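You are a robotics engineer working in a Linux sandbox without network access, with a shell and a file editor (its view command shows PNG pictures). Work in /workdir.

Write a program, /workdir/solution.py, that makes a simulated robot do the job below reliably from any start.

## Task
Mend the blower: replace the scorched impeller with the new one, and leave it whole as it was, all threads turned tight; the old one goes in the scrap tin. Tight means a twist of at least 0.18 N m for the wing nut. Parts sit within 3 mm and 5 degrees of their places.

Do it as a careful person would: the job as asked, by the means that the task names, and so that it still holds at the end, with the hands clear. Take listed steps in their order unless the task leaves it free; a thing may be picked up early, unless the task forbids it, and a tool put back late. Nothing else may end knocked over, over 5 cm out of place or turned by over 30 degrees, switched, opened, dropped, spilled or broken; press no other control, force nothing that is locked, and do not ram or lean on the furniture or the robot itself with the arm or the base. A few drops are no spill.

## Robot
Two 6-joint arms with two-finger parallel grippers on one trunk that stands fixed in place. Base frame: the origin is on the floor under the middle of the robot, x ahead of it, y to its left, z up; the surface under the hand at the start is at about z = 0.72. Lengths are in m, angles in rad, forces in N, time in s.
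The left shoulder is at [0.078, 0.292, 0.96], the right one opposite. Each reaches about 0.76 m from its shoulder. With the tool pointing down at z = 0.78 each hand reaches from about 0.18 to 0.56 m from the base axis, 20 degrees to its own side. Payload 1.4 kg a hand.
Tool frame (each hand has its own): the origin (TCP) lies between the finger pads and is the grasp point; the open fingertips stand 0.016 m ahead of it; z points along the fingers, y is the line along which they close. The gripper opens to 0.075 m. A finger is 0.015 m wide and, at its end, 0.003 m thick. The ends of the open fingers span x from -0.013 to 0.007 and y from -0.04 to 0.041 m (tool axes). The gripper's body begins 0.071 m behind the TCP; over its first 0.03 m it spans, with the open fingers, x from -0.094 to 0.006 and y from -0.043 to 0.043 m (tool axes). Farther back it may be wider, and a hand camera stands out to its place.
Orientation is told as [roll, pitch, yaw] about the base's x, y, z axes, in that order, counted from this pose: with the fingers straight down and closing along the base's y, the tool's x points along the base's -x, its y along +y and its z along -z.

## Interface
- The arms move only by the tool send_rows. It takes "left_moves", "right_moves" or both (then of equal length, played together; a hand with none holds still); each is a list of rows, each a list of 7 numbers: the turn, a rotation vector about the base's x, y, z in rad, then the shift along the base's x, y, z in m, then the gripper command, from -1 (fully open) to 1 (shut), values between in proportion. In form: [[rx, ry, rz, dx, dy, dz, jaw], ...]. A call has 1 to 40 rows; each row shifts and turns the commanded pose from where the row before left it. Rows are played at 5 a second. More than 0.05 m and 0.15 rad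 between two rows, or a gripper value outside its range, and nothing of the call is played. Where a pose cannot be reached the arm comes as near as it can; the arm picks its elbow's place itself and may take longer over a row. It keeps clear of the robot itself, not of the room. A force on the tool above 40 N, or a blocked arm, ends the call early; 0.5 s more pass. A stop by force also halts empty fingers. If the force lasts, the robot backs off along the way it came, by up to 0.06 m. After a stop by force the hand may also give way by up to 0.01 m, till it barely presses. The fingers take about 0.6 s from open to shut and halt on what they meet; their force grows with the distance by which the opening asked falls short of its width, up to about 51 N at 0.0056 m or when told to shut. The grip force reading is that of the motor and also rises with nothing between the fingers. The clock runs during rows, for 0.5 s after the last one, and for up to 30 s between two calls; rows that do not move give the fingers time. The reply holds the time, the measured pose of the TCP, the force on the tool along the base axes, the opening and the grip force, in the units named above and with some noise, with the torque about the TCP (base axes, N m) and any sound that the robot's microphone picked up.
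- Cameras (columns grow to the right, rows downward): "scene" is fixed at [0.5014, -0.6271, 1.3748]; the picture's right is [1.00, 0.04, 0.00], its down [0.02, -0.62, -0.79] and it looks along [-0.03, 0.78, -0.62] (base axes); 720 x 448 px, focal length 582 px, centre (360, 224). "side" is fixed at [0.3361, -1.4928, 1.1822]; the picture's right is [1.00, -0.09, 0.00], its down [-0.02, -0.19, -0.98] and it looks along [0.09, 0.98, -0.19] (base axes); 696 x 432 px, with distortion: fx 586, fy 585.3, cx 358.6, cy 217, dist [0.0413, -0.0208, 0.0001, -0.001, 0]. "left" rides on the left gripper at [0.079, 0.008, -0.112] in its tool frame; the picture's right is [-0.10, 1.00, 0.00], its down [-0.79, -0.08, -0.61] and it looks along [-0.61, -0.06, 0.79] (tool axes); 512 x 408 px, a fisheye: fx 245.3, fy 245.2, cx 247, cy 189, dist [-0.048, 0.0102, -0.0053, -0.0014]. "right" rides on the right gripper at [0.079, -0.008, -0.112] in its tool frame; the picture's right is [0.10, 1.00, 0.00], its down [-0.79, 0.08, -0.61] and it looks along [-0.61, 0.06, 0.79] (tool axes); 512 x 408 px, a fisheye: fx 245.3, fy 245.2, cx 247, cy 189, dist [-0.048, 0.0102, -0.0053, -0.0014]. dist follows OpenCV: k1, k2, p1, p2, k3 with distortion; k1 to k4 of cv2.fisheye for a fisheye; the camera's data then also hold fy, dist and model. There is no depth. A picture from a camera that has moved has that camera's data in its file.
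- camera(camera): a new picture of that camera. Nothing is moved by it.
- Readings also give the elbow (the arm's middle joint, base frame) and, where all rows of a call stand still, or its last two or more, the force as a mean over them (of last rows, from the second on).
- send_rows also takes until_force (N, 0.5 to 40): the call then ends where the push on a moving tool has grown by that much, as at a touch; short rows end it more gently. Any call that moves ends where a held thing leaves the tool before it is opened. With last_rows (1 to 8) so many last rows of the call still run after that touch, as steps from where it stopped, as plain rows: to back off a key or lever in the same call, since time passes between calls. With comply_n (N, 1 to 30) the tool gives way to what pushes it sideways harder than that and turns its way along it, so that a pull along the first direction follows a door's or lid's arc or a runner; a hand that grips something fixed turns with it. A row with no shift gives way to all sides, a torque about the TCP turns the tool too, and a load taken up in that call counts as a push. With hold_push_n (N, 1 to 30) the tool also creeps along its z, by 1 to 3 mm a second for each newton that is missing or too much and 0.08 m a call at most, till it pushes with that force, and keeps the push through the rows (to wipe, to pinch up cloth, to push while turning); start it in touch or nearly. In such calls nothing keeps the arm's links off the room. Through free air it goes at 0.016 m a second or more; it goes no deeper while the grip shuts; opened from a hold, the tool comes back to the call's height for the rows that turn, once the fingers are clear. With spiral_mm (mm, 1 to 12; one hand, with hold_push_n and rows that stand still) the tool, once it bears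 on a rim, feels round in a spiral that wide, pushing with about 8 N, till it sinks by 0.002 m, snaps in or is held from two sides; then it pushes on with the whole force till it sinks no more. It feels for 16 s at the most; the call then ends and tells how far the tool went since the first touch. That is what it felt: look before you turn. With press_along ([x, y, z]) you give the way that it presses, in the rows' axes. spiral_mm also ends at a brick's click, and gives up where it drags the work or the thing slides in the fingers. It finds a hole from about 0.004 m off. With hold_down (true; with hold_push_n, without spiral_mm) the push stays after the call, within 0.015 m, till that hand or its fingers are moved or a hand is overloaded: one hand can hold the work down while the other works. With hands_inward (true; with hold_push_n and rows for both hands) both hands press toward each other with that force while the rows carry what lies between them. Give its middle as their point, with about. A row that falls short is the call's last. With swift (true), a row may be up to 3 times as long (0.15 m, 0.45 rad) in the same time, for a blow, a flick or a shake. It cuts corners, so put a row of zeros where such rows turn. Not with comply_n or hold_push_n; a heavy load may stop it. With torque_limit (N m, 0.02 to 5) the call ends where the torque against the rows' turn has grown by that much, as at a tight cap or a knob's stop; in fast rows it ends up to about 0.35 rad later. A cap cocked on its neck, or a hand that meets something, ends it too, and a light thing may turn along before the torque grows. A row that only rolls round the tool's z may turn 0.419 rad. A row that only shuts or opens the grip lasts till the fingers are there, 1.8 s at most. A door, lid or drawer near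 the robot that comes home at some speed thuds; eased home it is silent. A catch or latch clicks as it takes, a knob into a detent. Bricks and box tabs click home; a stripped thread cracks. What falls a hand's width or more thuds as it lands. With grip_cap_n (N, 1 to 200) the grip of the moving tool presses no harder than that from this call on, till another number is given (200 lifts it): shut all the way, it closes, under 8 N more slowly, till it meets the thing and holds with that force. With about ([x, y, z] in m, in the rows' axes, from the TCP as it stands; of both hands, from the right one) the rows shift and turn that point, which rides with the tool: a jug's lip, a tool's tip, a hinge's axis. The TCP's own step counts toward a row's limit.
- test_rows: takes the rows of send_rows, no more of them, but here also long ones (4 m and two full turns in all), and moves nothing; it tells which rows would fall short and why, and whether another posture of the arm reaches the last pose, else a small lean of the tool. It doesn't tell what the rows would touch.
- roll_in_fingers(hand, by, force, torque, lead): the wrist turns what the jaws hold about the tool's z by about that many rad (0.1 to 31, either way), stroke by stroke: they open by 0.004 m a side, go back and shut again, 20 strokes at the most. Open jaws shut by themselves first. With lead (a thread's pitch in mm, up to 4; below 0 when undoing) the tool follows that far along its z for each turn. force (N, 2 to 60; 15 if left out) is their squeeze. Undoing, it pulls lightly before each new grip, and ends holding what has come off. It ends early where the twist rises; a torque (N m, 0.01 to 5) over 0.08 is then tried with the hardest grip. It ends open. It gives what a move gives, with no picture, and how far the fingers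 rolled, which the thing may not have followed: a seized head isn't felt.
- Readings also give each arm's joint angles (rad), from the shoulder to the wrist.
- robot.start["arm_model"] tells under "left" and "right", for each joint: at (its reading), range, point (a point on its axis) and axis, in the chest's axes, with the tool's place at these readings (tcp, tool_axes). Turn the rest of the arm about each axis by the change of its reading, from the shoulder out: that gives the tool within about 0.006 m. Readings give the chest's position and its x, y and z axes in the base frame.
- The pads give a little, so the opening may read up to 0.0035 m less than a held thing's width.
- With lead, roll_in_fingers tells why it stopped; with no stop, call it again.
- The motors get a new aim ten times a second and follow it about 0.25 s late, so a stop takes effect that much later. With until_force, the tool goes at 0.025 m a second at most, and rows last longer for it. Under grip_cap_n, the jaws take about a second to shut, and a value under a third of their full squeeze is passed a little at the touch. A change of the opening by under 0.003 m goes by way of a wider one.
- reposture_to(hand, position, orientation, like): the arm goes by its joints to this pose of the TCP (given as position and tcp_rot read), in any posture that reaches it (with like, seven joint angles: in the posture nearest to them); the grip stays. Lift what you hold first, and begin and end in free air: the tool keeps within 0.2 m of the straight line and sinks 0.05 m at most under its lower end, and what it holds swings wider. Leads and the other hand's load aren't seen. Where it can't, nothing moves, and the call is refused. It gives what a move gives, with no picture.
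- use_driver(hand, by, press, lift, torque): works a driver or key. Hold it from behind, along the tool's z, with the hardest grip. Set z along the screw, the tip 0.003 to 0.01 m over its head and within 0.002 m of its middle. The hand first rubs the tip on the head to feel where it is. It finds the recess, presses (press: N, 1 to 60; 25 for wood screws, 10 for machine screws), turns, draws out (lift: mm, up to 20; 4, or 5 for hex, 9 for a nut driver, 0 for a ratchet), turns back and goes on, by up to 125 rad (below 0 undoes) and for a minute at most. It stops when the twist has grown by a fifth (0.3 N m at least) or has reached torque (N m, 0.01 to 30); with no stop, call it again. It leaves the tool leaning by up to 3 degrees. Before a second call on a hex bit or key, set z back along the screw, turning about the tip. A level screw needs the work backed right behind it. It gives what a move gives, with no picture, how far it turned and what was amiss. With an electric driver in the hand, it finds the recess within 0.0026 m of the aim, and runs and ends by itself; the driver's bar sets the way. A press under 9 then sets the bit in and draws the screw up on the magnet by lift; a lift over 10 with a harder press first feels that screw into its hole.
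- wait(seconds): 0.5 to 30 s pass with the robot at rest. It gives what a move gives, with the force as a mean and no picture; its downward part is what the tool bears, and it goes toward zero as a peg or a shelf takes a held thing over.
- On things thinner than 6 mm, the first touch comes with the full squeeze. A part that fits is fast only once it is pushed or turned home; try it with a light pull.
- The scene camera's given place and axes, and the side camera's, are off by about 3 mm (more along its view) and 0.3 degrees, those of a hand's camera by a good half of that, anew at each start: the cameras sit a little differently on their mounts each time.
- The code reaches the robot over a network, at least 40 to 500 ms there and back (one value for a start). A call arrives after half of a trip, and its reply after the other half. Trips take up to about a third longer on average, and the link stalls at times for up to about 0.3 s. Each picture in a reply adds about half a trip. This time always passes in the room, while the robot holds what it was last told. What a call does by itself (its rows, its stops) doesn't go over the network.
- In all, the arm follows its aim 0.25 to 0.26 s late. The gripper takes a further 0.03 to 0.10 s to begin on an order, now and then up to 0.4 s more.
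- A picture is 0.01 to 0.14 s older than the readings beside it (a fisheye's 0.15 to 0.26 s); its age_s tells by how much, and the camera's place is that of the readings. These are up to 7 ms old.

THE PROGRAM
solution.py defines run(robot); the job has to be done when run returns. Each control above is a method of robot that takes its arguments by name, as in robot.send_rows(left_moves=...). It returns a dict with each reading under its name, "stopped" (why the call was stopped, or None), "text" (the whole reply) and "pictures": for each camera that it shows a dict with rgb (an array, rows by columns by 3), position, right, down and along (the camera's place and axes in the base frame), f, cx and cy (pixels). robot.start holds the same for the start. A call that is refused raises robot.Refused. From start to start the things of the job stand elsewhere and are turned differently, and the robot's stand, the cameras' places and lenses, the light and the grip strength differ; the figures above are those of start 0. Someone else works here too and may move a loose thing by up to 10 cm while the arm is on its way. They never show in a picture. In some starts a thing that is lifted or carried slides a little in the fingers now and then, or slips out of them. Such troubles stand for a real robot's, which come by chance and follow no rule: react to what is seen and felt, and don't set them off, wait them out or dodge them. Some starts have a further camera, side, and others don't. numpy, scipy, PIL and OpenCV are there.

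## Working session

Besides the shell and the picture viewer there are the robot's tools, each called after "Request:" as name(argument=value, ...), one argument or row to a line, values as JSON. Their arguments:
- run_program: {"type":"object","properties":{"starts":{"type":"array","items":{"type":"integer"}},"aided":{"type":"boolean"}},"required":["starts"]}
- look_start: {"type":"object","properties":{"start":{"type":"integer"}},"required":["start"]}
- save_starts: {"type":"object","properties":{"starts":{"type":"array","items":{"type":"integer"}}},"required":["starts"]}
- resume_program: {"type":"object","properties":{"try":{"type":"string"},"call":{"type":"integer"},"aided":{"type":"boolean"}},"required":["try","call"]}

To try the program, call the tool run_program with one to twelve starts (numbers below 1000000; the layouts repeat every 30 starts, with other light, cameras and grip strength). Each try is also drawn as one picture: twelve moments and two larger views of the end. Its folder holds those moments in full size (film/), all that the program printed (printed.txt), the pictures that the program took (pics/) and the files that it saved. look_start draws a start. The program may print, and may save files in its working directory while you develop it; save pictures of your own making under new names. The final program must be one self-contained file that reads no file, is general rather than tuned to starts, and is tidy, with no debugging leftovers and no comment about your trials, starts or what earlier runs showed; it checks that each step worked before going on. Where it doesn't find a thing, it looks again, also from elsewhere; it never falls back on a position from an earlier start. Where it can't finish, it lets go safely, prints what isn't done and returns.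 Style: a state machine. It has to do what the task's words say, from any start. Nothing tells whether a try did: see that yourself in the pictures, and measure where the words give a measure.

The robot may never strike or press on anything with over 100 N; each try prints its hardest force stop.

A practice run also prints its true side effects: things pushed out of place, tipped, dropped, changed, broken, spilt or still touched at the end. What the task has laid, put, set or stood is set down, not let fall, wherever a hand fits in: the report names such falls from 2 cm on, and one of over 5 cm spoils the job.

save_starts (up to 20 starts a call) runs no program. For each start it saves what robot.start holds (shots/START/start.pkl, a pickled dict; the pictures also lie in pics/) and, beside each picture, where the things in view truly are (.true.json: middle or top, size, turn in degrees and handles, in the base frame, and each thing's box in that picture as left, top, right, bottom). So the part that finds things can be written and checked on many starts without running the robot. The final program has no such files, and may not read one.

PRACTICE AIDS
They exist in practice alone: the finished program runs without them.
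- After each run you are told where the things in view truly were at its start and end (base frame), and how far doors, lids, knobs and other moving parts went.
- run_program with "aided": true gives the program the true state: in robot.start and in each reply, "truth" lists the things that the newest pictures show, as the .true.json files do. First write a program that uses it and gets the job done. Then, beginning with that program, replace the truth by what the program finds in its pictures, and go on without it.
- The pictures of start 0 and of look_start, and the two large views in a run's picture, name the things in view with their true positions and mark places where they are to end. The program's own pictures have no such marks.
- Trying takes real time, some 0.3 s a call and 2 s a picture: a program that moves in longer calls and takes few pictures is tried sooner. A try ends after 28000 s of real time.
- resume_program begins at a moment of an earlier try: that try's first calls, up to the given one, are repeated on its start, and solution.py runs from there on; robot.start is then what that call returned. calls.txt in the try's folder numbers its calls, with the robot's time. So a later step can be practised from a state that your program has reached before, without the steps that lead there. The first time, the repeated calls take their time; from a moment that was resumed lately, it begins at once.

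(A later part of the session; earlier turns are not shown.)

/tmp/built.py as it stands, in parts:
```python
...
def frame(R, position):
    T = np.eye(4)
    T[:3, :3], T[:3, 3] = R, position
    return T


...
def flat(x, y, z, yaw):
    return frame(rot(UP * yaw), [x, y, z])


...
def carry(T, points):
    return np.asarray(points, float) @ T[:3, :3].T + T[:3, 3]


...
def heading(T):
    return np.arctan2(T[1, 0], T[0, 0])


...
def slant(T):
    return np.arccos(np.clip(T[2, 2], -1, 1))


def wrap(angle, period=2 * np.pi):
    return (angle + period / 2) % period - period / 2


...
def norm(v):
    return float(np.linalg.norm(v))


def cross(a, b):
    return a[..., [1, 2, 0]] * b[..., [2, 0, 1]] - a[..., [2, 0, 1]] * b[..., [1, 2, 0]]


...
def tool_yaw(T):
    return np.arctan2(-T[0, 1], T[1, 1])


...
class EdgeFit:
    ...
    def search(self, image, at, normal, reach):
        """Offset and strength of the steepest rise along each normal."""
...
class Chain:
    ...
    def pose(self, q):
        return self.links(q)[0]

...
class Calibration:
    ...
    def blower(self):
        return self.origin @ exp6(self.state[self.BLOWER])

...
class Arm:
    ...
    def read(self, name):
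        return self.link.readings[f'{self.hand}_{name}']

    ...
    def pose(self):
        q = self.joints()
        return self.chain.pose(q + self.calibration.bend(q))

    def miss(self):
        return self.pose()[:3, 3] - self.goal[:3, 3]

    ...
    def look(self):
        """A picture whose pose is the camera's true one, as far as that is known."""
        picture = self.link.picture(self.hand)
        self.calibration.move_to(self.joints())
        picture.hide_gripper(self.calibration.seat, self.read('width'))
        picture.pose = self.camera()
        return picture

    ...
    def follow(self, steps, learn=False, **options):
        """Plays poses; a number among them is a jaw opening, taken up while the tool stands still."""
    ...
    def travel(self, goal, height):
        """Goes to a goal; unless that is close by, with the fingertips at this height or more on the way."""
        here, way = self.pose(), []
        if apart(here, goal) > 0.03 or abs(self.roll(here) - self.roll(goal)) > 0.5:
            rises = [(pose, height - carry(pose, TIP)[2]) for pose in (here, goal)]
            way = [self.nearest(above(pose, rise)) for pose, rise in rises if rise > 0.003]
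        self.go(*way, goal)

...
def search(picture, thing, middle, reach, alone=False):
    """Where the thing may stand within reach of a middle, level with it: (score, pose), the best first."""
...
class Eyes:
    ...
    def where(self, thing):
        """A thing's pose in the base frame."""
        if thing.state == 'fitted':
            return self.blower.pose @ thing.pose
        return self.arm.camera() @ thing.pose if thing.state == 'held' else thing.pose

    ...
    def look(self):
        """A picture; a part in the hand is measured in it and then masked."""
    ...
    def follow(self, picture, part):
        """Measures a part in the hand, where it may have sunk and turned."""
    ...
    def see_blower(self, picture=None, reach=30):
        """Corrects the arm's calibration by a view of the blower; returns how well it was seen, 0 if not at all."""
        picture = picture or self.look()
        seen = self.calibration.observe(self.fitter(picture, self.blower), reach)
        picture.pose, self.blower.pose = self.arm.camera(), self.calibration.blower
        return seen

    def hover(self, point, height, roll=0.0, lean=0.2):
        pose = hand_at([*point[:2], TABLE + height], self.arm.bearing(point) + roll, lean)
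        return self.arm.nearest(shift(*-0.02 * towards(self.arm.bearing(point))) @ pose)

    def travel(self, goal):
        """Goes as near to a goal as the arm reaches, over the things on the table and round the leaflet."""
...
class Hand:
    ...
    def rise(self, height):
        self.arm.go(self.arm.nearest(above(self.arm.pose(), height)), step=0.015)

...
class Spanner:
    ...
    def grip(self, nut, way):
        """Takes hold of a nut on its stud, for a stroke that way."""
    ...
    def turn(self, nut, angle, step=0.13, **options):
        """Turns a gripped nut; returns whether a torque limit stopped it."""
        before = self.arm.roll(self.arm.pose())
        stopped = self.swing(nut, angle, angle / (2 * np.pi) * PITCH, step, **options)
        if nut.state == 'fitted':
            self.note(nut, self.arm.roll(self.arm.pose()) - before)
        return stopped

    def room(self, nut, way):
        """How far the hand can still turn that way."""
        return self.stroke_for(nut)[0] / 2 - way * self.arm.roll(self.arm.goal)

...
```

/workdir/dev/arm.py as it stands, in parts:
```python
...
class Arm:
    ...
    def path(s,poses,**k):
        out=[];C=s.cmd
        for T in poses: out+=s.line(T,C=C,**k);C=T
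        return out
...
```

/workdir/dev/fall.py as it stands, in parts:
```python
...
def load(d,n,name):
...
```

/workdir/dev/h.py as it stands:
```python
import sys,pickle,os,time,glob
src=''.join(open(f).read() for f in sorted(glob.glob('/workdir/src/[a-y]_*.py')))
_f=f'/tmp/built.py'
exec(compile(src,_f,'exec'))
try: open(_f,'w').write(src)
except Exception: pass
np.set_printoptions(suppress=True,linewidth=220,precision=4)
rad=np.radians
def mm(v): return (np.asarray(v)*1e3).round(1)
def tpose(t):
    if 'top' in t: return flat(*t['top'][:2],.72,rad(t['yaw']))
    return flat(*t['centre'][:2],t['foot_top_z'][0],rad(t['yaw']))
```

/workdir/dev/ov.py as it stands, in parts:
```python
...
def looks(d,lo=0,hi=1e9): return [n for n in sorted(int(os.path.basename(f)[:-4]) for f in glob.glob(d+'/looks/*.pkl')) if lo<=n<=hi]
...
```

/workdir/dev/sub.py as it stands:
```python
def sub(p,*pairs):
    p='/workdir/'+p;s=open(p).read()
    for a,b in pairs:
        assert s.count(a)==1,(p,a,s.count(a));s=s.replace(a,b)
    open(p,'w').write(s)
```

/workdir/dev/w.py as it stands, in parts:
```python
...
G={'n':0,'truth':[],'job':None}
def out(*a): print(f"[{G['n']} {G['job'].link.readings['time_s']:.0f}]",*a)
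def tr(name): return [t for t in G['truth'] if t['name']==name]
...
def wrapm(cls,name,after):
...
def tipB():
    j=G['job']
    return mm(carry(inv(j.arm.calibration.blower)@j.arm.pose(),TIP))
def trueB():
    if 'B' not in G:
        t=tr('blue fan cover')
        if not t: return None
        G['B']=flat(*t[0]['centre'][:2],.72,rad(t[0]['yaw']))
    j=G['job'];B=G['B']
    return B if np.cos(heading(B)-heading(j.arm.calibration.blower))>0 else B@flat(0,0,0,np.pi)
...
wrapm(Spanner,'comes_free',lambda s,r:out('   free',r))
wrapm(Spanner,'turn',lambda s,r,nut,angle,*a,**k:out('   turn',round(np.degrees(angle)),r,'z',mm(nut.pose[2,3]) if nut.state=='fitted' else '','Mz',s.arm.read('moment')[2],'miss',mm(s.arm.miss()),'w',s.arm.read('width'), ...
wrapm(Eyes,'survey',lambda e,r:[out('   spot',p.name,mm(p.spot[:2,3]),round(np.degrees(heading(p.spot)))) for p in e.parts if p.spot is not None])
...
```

```bash
cd /workdir/dev; cat > tw.py <<'E'
from ov import *
def sends(d):
    f=open(d+'/sends.pkl','rb')
    while 1:
        try: yield pickle.load(f)
        except EOFError: return
def stud_moment(s,B):
    p=s['pose'][:3,3];stud=min((carry(B,[x,0,.08]) for x in(-STUD,STUD)),key=lambda c:norm(c-p))
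    return s['M'][2]+np.cross(p-stud,s['F'])[2],norm((p-stud)[:2])
def strokes(d):
    ns=looks(d);Bs={}
    for s in sends(d):
        if 'turn' in s['who']:
            n=max(k for k in ns if k<s['n'])
            if n not in Bs: Bs[n]=pickle.load(open(f'{d}/looks/{n}.pkl','rb'))['B']
            yield s,n,*stud_moment(s,Bs[n])
E
python - <<'E'
from tw import *
rows=[]
for d in sorted(glob.glob('../runs/02[238]_start*')):
    if not os.path.exists(d+'/sends.pkl'): continue
    S=list(strokes(d));fin=set()
    for i,(s,n,m,l) in enumerate(S):
        if s['rows']<=4 and (i+1==len(S) or S[i+1][1]-n>16): fin.add(n)
    for s,n,m,l in S:
        if n not in fin and s['w']>.009: rows.append((s['M'][2],m,norm(s['F'][:2]),l,slant(s['pose']@frame(TOOL_DOWN,0)),s['w'],np.sign(wrap(tool_yaw(s['goal'])-tool_yaw(s['pose']))),s['rows'],np.dot(s['M'],-s['pose'][:3,2]),int(d[-2:]),s['n']))
R=np.array(rows)
for name,k in (('lean<.35',R[:,4]<.35),('lean>.35',R[:,4]>.35),('tips',R[:,5]>.02)):
    r=R[k];print(name,len(r),'Mz',np.percentile(abs(r[:,0]),[50,90,99,100]).round(2),'stud',np.percentile(abs(r[:,1]),[50,90,99,100]).round(2),'tool',np.percentile(abs(r[:,8]),[50,90,99,100]).round(2),'F',np.percentile(r[:,2],[50,90,99,100]).round())
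for r in R[np.argsort(-abs(R[:,0]))[:14]]: print(r.round(3))
E
awk '/DELIVER wing nut on the blower 1/,0' ../runs/022_start33/out.txt | tail -22 | cut -c1-130
```

```text
lean<.35 1541 Mz [0.06 0.09 0.14 0.57] stud [0.07 0.11 0.16 0.58] tool [0.04 0.09 0.17 0.49] F [ 4.  7. 11. 13.]
lean>.35 129 Mz [0.07 0.1  0.13 0.19] stud [0.1  0.13 0.17 0.17] tool [0.05 0.13 0.22 0.28] F [ 6. 10. 12. 12.]
tips 251 Mz [0.07 0.1  0.34 0.57] stud [0.09 0.13 0.34 0.58] tool [0.05 0.14 0.34 0.49] F [ 6.  9. 12. 12.]
[ -0.57   -0.579   7.071   0.002   0.302   0.032   1.      7.     -0.436  35.    139.   ]
[-0.56  -0.56   6.619  0.003  0.303  0.033  1.    14.    -0.486 35.    76.   ]
[ -0.5    -0.509   6.86    0.002   0.306   0.033   1.      7.     -0.404  35.    115.   ]
[  0.42    0.408   3.701   0.003   0.311   0.012  -1.      3.      0.399  48.    800.   ]
[  0.41    0.416   9.502   0.001   0.305   0.012  -1.      3.      0.351  45.    800.   ]
[  0.36    0.398   8.875   0.004   0.312   0.012  -1.      3.      0.322  48.    799.   ]
[  0.35    0.363   4.754   0.003   0.306   0.012  -1.      3.      0.368  45.    799.   ]
[  0.25    0.268   7.616   0.002   0.307   0.012  -1.      3.      0.197  48.    798.   ]
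[  0.23    0.265   6.198   0.006   0.296   0.012  -1.      3.      0.218  36.    737.   ]
[  0.21    0.209   2.119   0.001   0.305   0.012  -1.      3.      0.212  45.    798.   ]
[  0.19    0.172   4.855   0.005   0.387   0.03   -1.      3.      0.177  49.    955.   ]
[   0.18     0.19     6.152    0.002    0.31     0.012   -1.       3.       0.158   33.    1209.   ]
[  0.15    0.175   6.088   0.005   0.297   0.031  -1.      3.      0.165  47.    941.   ]
[ -0.14   -0.111   5.92    0.006   0.294   0.032   1.      7.     -0.221  43.    198.   ]
[1190 1949]    > ['stopped in row 5 (left hand): the torque grew by the amount asked; the commanded pose is now the measured one']
[1190 1949]    turn -91 True z 76.0 Mz -0.01 miss [0. 0. 0.] w 0.0123 trim 0.8
[1191 1950]    turn -7 False z 76.0 Mz 0.24 miss [-0.2  0.2  0.4] w 0.0124 trim 0.8
[1192 1952]    turn -7 False z 76.0 Mz 0.35 miss [-0.8 -0.4  0.1] w 0.0126 trim 0.8
[1193 1953]    turn -7 False z 76.0 Mz 0.38 miss [-1.   0.4 -0.2] w 0.0127 trim 0.8
[1194 1954]    turn -7 False z 76.0 Mz 0.32 miss [-1.7  0.7 -0.3] w 0.0127 trim 0.8
[1195 1956]    turn -7 False z 76.0 Mz 0.34 miss [-2.3  1.3 -0.4] w 0.0133 trim 0.8
[1196 1957]    turn -7 False z 76.0 Mz 0.27 miss [-2.6  1.7 -0.4] w 0.0133 trim 0.8
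[1197 1959]    turn -7 False z 76.0 Mz 0.15 miss [-3.1  2.8 -0.3] w 0.0132 trim 0.8
[1198 1960]    turn -7 False z 76.0 Mz 0.04 miss [-3.3  3.2 -0.6] w 0.0124 trim 0.8
[1208 1973]    grip 0.0129 37.2 miss [ 2.3 -2.2  2. ] tipB [-74.9   1.7  81. ]
[1209 1974]    turn -6 False z 76.0 Mz 0.18 miss [ 2.4 -1.5  1.9] w 0.0121 trim 0.8
[1220 1989]    grip 0.0311 41.4 miss [-0.  -0.7 -1. ] tipB [-72.1   0.7  78. ]
[1221 1992]    > ['stopped in row 10 (left hand): the torque grew by the amount asked; the commanded pose is now the measured one'
[1221 1992]    turn -92 True z 76.0 Mz 0.15 miss [0. 0. 0.] w 0.0021 trim 0.8
[1222 1994]    turn -7 False z 76.0 Mz 0.35 miss [ 0.2  0.1 -0.4] w 0.0023 trim 0.8
[1223 1995]    turn -7 False z 76.0 Mz 0.48 miss [-0.5 -0.2 -0.5] w 0.0024 trim 0.8
[1224 1996]    turn -7 False z 76.0 Mz 0.49 miss [-0.8  0.2 -0.4] w 0.0027 trim 0.8
[1226 2001] CHECK wing nut on the blower 1
[1226 2001] STEP_DONE wing nut on the blower 1
[1226 2001] FINISH 0
[1227 2004] END cpu 62
```

```bash
cd /workdir/dev; python - <<'E'
from sub import sub
sub('dev/w.py',("""'Mz',s.arm.read('moment')[2],'miss',mm(s.arm.miss()),'w',s.arm.read('width'),'trim',mm(s.trim)))""",
"""'Mz',s.arm.read('moment')[2],'miss',mm(s.arm.miss()),'w',s.arm.read('width'),'trim',mm(s.trim),'M',s.arm.read('moment')[:2],'F',s.arm.read('contact_force'),'tip',tipB(),'yawB',round(np.degrees(wrap(tool_yaw(s.arm.pose())-heading(s.eyes.blower.pose),np.pi)))))
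def nut_truth(nut):
    j=G['job'];c=(trueB()@nut.home)[:3,3];t=min(tr('wing nut'),key=lambda t:norm(c-t['centre']));b=tr('blue fan cover')
    return t['centre'][2],round(np.degrees(wrap(rad(t['yaw']-b[0]['yaw'])))) if b else None
wrapm(Spanner,'grip',lambda s,r,nut,way:G['truth'] and out('   NUT',*nut_truth(nut)))"""))
E
cat > audit.py <<'E'
# dev: after the job, twists both nuts again and logs whether they truly move
import w
from w import *
def play(robot,**k):
    w.play(robot,**k);j=G['job'];s=j.spanner
    if j.steps: return
    for nut in j.eyes.nuts:
        try:
            j.eyes.travel(j.eyes.hover(j.eyes.where(nut)[:3,3],.14));j.eyes.see_blower();a=w.nut_truth(nut)
            nut.pose=flat(*nut.home[:3,3],rad(a[1]))
            for _ in range(2):
                s.grip(nut,-1);Ms=[]
                for _ in range(4):
                    if s.room(nut,-1)<0: break
                    s.turn(nut,-.12);Ms.append(s.arm.read('moment')[2])
                    if Ms[-1]>.35: break
                if len(Ms)>2 or max(Ms+[0])>.3: break
            j.eyes.look();out('AUDIT',a,'->',w.nut_truth(nut),Ms)
            here=s.arm.pose();s.arm.follow([here,here,s.OPEN]);s.hand.rise(.04)
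        except Exception as e: out('AUDIT failed',repr(e))
E
cat > ../solution.py <<'E'
import sys
sys.path.insert(0,'/workdir/dev')
import audit
def run(robot): audit.play(robot)
E
python -c "import audit"
```

```text
(no output)
```

Request:
run_program(
  starts=[71,101,131,96],
  aided=true,
)

```text
start 71: the program ran to its end; ended at 2090 s after 1315 calls; force stops 0; side effects: none; picture: runs/032_start71/film.png
truly, at the start (base frame, m): blower body middle [0.558, 0.094, 0.762], turned -113.0 degrees; blue fan cover middle [0.54, 0.101, 0.799], turned -113.0 degrees; finger guard middle [0.54, 0.101, 0.804], turned -113.0 degrees; impeller middle [0.596, 0.321, 0.747], turned -126.0 degrees; wing nut middle [0.568, 0.167, 0.805], turned -113.0 degrees; wing nut middle [0.512, 0.035, 0.805], turned -113.0 degrees; scorched impeller middle [0.54, 0.101, 0.787], turned -113.0 degrees; scrap tin top [0.607, -0.147, 0.724], turned -84.0 degrees; scrap tin middle [0.607, -0.147, 0.737], turned -84.0 degrees
truly, at the end (base frame, m): blower body middle [0.556, 0.094, 0.762], turned -112.0 degrees; blue fan cover middle [0.538, 0.101, 0.799], turned -112.0 degrees; finger guard middle [0.538, 0.101, 0.804], turned -112.0 degrees; impeller middle [0.539, 0.101, 0.787], turned -157.0 degrees; wing nut middle [0.566, 0.168, 0.805], turned -29.0 degrees; wing nut middle [0.512, 0.034, 0.805], turned -40.0 degrees; scorched impeller middle [0.604, -0.144, 0.743], turned 140.0 degrees; scrap tin top [0.61, -0.149, 0.724], turned -84.0 degrees; scrap tin middle [0.61, -0.149, 0.737], turned -84.0 degrees; leaflet middle [0.812, 0.09, 0.853], turned -95.0 degrees; spares board middle [0.578, 0.369, 0.724], turned -120.0 degrees
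truly, parts that move: smoker lid turns from 0 (shut) to 102 (open) degrees: -0 at the start, -0 to -0 on the way, -0 at the end

start 101: the program ran to its end; ended at 2002 s after 1231 calls; force stops 0; side effects: none; picture: runs/032_start101/film.png
truly, at the start (base frame, m): blower body middle [0.558, 0.094, 0.762], turned -113.0 degrees; blue fan cover middle [0.54, 0.101, 0.799], turned -113.0 degrees; finger guard middle [0.54, 0.101, 0.804], turned -113.0 degrees; impeller middle [0.596, 0.321, 0.747], turned -126.0 degrees; wing nut middle [0.568, 0.167, 0.805], turned -113.0 degrees; wing nut middle [0.512, 0.035, 0.805], turned -113.0 degrees; scorched impeller middle [0.54, 0.101, 0.787], turned -113.0 degrees; scrap tin top [0.607, -0.147, 0.724], turned -84.0 degrees; spares board middle [0.578, 0.369, 0.724], turned -120.0 degrees
truly, at the end (base frame, m): blower body middle [0.556, 0.093, 0.762], turned -112.0 degrees; blue fan cover middle [0.539, 0.101, 0.799], turned -112.0 degrees; finger guard middle [0.539, 0.101, 0.804], turned -112.0 degrees; impeller middle [0.539, 0.1, 0.787], turned -157.0 degrees; wing nut middle [0.566, 0.167, 0.806], turned -79.0 degrees; wing nut middle [0.512, 0.033, 0.805], turned -51.0 degrees; scorched impeller middle [0.602, -0.148, 0.743], turned 141.0 degrees; scrap tin top [0.613, -0.151, 0.724], turned -84.0 degrees; scrap tin middle [0.613, -0.151, 0.737], turned -84.0 degrees; leaflet middle [0.812, 0.09, 0.853], turned -95.0 degrees; spares board middle [0.578, 0.369, 0.724], turned -119.0 degrees
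truly, parts that move: smoker lid turns from 0 (shut) to 102 (open) degrees: -0 at the start, -0 to -0 on the way, -0 at the end

start 131: the program ran to its end; ended at 1738 s after 1226 calls; force stops 0; side effects: none; picture: runs/032_start131/film.png
truly, at the start (base frame, m): blower body middle [0.558, 0.094, 0.762], turned -113.0 degrees; blue fan cover middle [0.54, 0.101, 0.799], turned -113.0 degrees; finger guard middle [0.54, 0.101, 0.804], turned -113.0 degrees; impeller middle [0.596, 0.321, 0.747], turned -126.0 degrees; wing nut middle [0.568, 0.167, 0.805], turned -113.0 degrees; wing nut middle [0.512, 0.035, 0.805], turned -113.0 degrees; scorched impeller middle [0.54, 0.101, 0.787], turned -113.0 degrees; scrap tin top [0.607, -0.147, 0.724], turned -84.0 degrees; spares board middle [0.578, 0.369, 0.724], turned -120.0 degrees
truly, at the end (base frame, m): blower body middle [0.558, 0.095, 0.762], turned -112.0 degrees; blue fan cover middle [0.54, 0.102, 0.799], turned -113.0 degrees; finger guard middle [0.54, 0.102, 0.804], turned -112.0 degrees; impeller middle [0.54, 0.102, 0.787], turned -157.0 degrees; wing nut middle [0.567, 0.168, 0.805], turned 142.0 degrees; wing nut middle [0.513, 0.035, 0.806], turned -114.0 degrees; scorched impeller middle [0.607, -0.145, 0.743], turned 139.0 degrees; scrap tin top [0.611, -0.15, 0.724], turned -84.0 degrees; scrap tin middle [0.611, -0.15, 0.737], turned -84.0 degrees; leaflet middle [0.812, 0.09, 0.853], turned -95.0 degrees; spares board middle [0.578, 0.369, 0.724], turned -120.0 degrees; sauce board middle [0.505, -0.24, 0.614], turned -90.0 degrees
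truly, parts that move: smoker lid turns from 0 (shut) to 102 (open) degrees: -0 at the start, -0 to -0 on the way, -0 at the end

start 96: the program ran to its end; ended at 1360 s after 790 calls; force stops 0; side effects: none; picture: runs/032_start96/film.png
truly, at the start (base frame, m): blower body middle [0.541, 0.115, 0.762], turned -110.0 degrees; blue fan cover middle [0.523, 0.122, 0.799], turned -110.0 degrees; finger guard middle [0.523, 0.122, 0.804], turned -110.0 degrees; impeller middle [0.621, 0.383, 0.747], turned 91.0 degrees; wing nut middle [0.547, 0.189, 0.805], turned -110.0 degrees; wing nut middle [0.499, 0.054, 0.805], turned -110.0 degrees; scorched impeller middle [0.523, 0.122, 0.787], turned -110.0 degrees; scrap tin top [0.612, -0.165, 0.724], turned -106.0 degrees; spares board middle [0.58, 0.341, 0.724], turned -87.0 degrees; scrap tin middle [0.612, -0.165, 0.737], turned -106.0 degrees
truly, at the end (base frame, m): blower body middle [0.54, 0.116, 0.762], turned -110.0 degrees; blue fan cover middle [0.522, 0.123, 0.799], turned -110.0 degrees; finger guard middle [0.522, 0.123, 0.804], turned -110.0 degrees; impeller middle [0.522, 0.122, 0.787], turned 70.0 degrees; wing nut middle [0.547, 0.19, 0.805], turned -153.0 degrees; wing nut middle [0.497, 0.054, 0.805], turned 7.0 degrees; scorched impeller middle [0.605, -0.155, 0.743], turned 140.0 degrees; scrap tin top [0.614, -0.167, 0.724], turned -106.0 degrees; scrap tin middle [0.614, -0.167, 0.737], turned -106.0 degrees; spares board middle [0.58, 0.341, 0.724], turned -88.0 degrees; leaflet middle [0.833, 0.02, 0.853], turned -94.0 degrees; sauce board middle [0.505, -0.24, 0.614], turned -90.0 degrees
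truly, parts that move: smoker lid turns from 0 (shut) to 102 (open) degrees: -0 at the start, -0 to -0 on the way, -0 at the end
```

```bash
cd /workdir/runs; cat > /tmp/ends.py <<'E'
import sys,re
# ends.py run nlines: the last strokes of each nut
for d in sys.argv[2:]:
    ls=open(f'/workdir/runs/{d}/out.txt').read().split('\n');print('==',d)
    for i,l in enumerate(ls):
        if 'CHECK wing nut on the blower' in l:
            seg=[x for x in ls[i-70:i] if re.search(r' turn | NUT |Trouble',x)][-int(sys.argv[1]):]
            for x in seg:
                x=re.sub(r'^\[(\d+) \d+\] +',r'\1 ',x);x=re.sub(r'miss \[.*?\] ','',x);x=re.sub(r' +',' ',x).replace('False','').replace('0.0','.0').replace(', ',' ').replace('turn ','');print(x[:120])
            print('--')
        if 'AUDIT' in l: print(l)
E
python /tmp/ends.py 7 032_start101 032_start131; grep -h AUDIT 032_start{71,96}/out.txt
```

```text
== 032_start101
923 -91  z 77.2 Mz .07 w .0323 trim .0 M [0.11 -.07] F [-4.8 0.6 .0] tip [75.5 1.1 78.2] yawB 53
929 NUT 0.807 145
930 -90  z 77.0 Mz .01 w .0133 trim .0 M [0.13 -0.13] F [-6.4 1.1 0.7] tip [75.3 1.4 78.7] yawB 53
937 NUT 0.806 56
938 -90 True z 77.0 Mz .05 w .0324 trim .0 M [0.19 0.11] F [-4.3 0.5 0.4] tip [75.6 0.5 76.8] yawB -38
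939 -7  z 77.0 Mz 0.63 w .0326 trim .0 M [0.16 -.05] F [4.9 -3.6 0.4] tip [76.4 -0.1 77.3] yawB -42
940 -7  z 76.9 Mz 0.71 w .0327 trim .0 M [-.06 -0.23] F [-2.7 -0.5 0.2] tip [76.3 -0.9 78.3] yawB -48
--
1187 -90 True z 76.0 Mz -.09 w .0125 trim .0 M [.09 .06] F [3.8 -1.3 1.7] tip [-70.5 0.7 79. ] yawB 76
1188 -7  z 76.0 Mz 0.3 w .0125 trim .0 M [-.09 .06] F [2.2 -2.0 1.3] tip [-70.2 0.9 78.6] yawB 71
1189 -7  z 76.0 Mz 0.36 w .0126 trim .0 M [.01 .03] F [-5.3 2.0 -0.4] tip [-70.3 1.2 78.3] yawB 65
1190 -7  z 76.0 Mz 0.5 w .0126 trim .0 M [-.02 -.08] F [-9.4 3.5 0.5] tip [-71.5 1.3 78. ] yawB 58
1191 -7  z 76.0 Mz 0.2 w .0126 trim .0 M [-0.13 -0.17] F [-7.3 3.1 0.3] tip [-70.2 0.9 77.9] yawB 50
1192 -7  z 76.0 Mz 0.6 w .0125 trim .0 M [-.08 -.01] F [-5.9 1.9 0.2] tip [-72.3 1.4 78.2] yawB 45
1193 -7  z 76.0 Mz 0.72 w .0126 trim .0 M [.07 0.19] F [3.4 -2.8 1.0] tip [-70.2 0.4 78.4] yawB 39
--
[1210 1972] AUDIT (0.806, 41) -> (0.806, 33) [0.4]
[1229 1998] AUDIT (0.805, 65) -> (0.805, 61) [0.29, 0.08, 0.17, 0.15]
== 032_start131
961 -7  z 76.0 Mz 0.32 w .0133 trim .0 M [-.04 -.04] F [2.2 -1.9 -0.4] tip [75.3 0.1 77.9] yawB -78
962 -7  z 76.0 Mz 0.22 w .0131 trim .0 M [-0.11 .01] F [-5.2 2.1 -4.8] tip [74.6 0. 77.9] yawB -86
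963 -7  z 76.0 Mz 0.14 w .0127 trim .0 M [.08 .01] F [-1.7 -0.7 .0] tip [75.3 1. 77.1] yawB 87
964 -7  z 76.0 Mz 0.2 w .0124 trim .0 M [-0.12 -0.18] F [-4.7 1.0 -0.8] tip [74.9 0.9 76.9] yawB 81
965 -25 True z 76.0 Mz -.09 w .0124 trim .0 M [-.02 -.03] F [5.9 -1.3 1.4] tip [75. 0.7 77.1] yawB 72
966 -7  z 76.0 Mz 0.41 w .0125 trim .0 M [-0.11 -0.21] F [-6.3 1.2 -1.3] tip [74.8 1.3 76.6] yawB 68
967 -7  z 76.0 Mz 0.51 w .0125 trim .0 M [.02 -.03] F [-0.2 -0.5 -0.2] tip [74.7 1.3 76.7] yawB 62
--
1169 -59  z 76.7 Mz 0.16 w .0326 trim .0 M [0.17 -0.33] F [-10.2 4.4 -0.5] tip [-71.2 0. 76.8] yawB 38
1175 NUT 0.806 129
1176 -92  z 76.5 Mz .05 w .0132 trim .0 M [-.01 -.09] F [-5.5 1.5 -0.6] tip [-70.9 0.5 78.5] yawB 37
1182 NUT 0.806 39
1183 -91 True z 76.4 Mz -.02 w .0327 trim .0 M [0.23 0.15] F [-3.5 2.0 -2.4] tip [-70.8 1.1 77.5] yawB -57
1184 -7  z 76.4 Mz 0.54 w .0327 trim .0 M [0.45 0.38] F [5.9 -5.8 0.1] tip [-70.7 0.5 78. ] yawB -61
1185 -7  z 76.4 Mz 0.75 w .0327 trim .0 M [0.34 0.61] F [1.3 -2.0 -1.1] tip [-71.6 1.1 77.9] yawB -66
--
[1204 1712] AUDIT (0.805, -93) -> (0.805, -105) [0.13, 0.3, 0.18, 0.18]
[1224 1735] AUDIT (0.806, 26) -> (0.806, -1) [0.13, 0.13, 0.12, 0.19]
[1295 2063] AUDIT (0.805, 91) -> (0.805, 83) [0.22, 0.25, 0.26, 0.13]
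[1313 2086] AUDIT (0.805, 73) -> (0.805, 72) [0.23, 0.24, 0.1, 0.38]
[770 1334] AUDIT (0.805, -42) -> (0.805, -43) [0.2, 0.13, 0.11, 0.41]
[788 1356] AUDIT (0.805, 117) -> (0.805, 117) [0.24, 0.16, 0.13, 0.32]
```

```bash
cd /workdir/runs; cp /tmp/ends.py ../dev/ends.py; python /tmp/ends.py 13 032_start71 | cut -c1-118 | sed -E 's/ trim [-.0-9]+//; s/M \[[^]]*\] //' ; awk '/END cpu/,0' 032_start71/out.txt | grep -E "NUT|turn|grip" | sed -E 's/ +/ /g; s/miss \[[^]]*\]//; s/M \[[^]]*\] //; s/F \[[^]]*\] //; s/trim [-.0-9]+//' | cut -c1-100 | head -8
```

```text
== 032_start71
962 -91  z 76.5 Mz 0.12 w .0312 F [-0.1 -0.2 2.7] tip [73.1 1.7 77.5] yawB 53
969 NUT 0.806 123
970 -90  z 76.2 Mz .04 w .0125 F [-7.9 2.1 1.5] tip [73.6 2.6 77.1] yawB 52
981 NUT 0.806 32
982 -90  z 76.0 Mz .08 w .0124 F [4.6 -0.5 2.2] tip [70.5 -2.7 77.1] yawB 53
989 NUT 0.805 -108
990 -90  z 76.0 Mz .02 w .0312 F [-4.4 1.7 1.3] tip [73.4 0.1 77.6] yawB 52
997 NUT 0.805 164
998 -90 True z 76.0 Mz -.06 w .0124 F [1.9 0.4 0.3] tip [73.7 0.3 78.9] yawB -90
999 -7  z 76.0 Mz 0.37 w .0124 F [-7.2 1.2 1.4] tip [74.3 0.8 78.3] yawB 85
1000 -7  z 76.0 Mz 0.36 w .0124 F [-4.0 1.0 1.5] tip [74.6 0.8 78.4] yawB 79
1001 -7  z 76.0 Mz 0.45 w .0125 F [-4.9 1.3 1.6] tip [74.2 0.7 78.3] yawB 73
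1002 -7  z 76.0 Mz 0.5 w .0125 F [-5.1 1.4 0.3] tip [72.3 0.3 78.3] yawB 66
--
1253 NUT 0.806 17
1254 -90  z 76.0 Mz .07 w .0315 F [-5.7 2.6 1.2] tip [-70.4 0.8 78.8] yawB 36
1261 NUT 0.805 -73
1262 -90  z 76.0 Mz 0.12 w .0127 F [-2.0 0.9 -0.7] tip [-70.3 1. 78.3] yawB 36
1268 NUT 0.805 -164
1269 -91 True z 76.0 Mz .08 w .0307 F [0.3 -1.5 -2.6] tip [-70.4 3. 77.1] yawB -59
1270 -7  z 76.0 Mz 0.32 w .0307 F [6.0 -6.6 0.6] tip [-70.4 3. 77.4] yawB -64
1271 -7  z 76.0 Mz .08 w .0125 F [2.9 -3.3 .0] tip [-71.2 6.5 79. ] yawB -72
1272 -7  z 76.0 Mz 0.11 w .0125 F [-1.7 1.1 -0.9] tip [-70.6 7. 78.8] yawB -79
1273 -65 True z 76.0 Mz -.03 w .0125 F [1.1 -1.3 0.5] tip [-68.2 6.9 78.7] yawB 70
1274 -7  z 76.0 Mz 0.36 w .0126 F [1.4 -1.9 3.2] tip [-67.8 6.8 78.4] yawB 65
1275 -7  z 76.0 Mz 0.53 w .0128 F [-7.4 2.6 -0.9] tip [-67.1 6.7 78. ] yawB 59
1276 -7  z 76.0 Mz 0.53 w .013 F [3.8 -4.3 1.9] tip [-66.8 5.7 78.2] yawB 52
--
[1295 2063] AUDIT (0.805, 91) -> (0.805, 83) [0.22, 0.25, 0.26, 0.13]
[1313 2086] AUDIT (0.805, 73) -> (0.805, 72) [0.23, 0.24, 0.1, 0.38]
[1290 2058] grip 0.0132 45.9  tipB [73. -0.7 77.3]
[1290 2058] NUT 0.805 91
[1291 2059] turn -7 False z 76.0 Mz 0.22  w 0.0132  tip [73. -0.4 77.4] yawB 85
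[1292 2060] turn -7 False z 76.0 Mz 0.25  w 0.0132  tip [72.4 -0.5 77.4] yawB 79
[1293 2062] turn -7 False z 76.0 Mz 0.26  w 0.0131  tip [73. -1.7 77.8] yawB 71
[1294 2063] turn -7 False z 76.0 Mz 0.13  w 0.0125  tip [72.7 -1. 77.3] yawB 64
[1308 2080] grip 0.013 44.5  tipB [-72. -0.1 77.9]
[1308 2080] NUT 0.805 73
```

```bash
cd /workdir; ls; ls dev; cat solution.py | head -20; wc -l src/*
```

```text
dev
pics
runs
shots
solution.py
src
start0
__pycache__
a1.py
a2.py
a3.py
an1.py
an2.py
arm.py
audit.py
ba.py
build.py
cal.py
col1.py
common.py
drift.py
drift2.py
drops.py
ends.py
fall.py
final_030.py
fing.py
forces.py
fr1.py
fr2.py
geo1.py
geo2.py
geo3.py
geo4.py
h.py
kin.py
kp.py
lay.py
leaf.py
lg.sh
lib.py
lint.py
map1.py
mock.py
mont.py
moves.py
nuts.py
ov.py
pics.py
plot.py
reach1.py
reach2.py
rep1.py
res.py
seg.sh
sends.py
sh1.py
src_v1
sub.py
t1.py
t10.py
t11.py
t12.py
t13.py
t14.py
t15.py
t16.py
t17.py
t18.py
t19.py
t2.py
t20.py
t21.py
t3.py
t4.py
t5.py
t6.py
t7.py
t8.py
t9.py
top.py
top2.py
tr.sh
tw.py
vis.py
w.py
z.py
import sys
sys.path.insert(0,'/workdir/dev')
import audit
def run(robot): audit.play(robot)
    6 src/0_head.txt
  114 src/a_geom.py
  392 src/b_vision.py
  423 src/c_arm.py
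  106 src/d_things.py
   90 src/e_table.py
  278 src/f_eyes.py
  408 src/g_hand.py
  141 src/h_job.py
 1958 total
```

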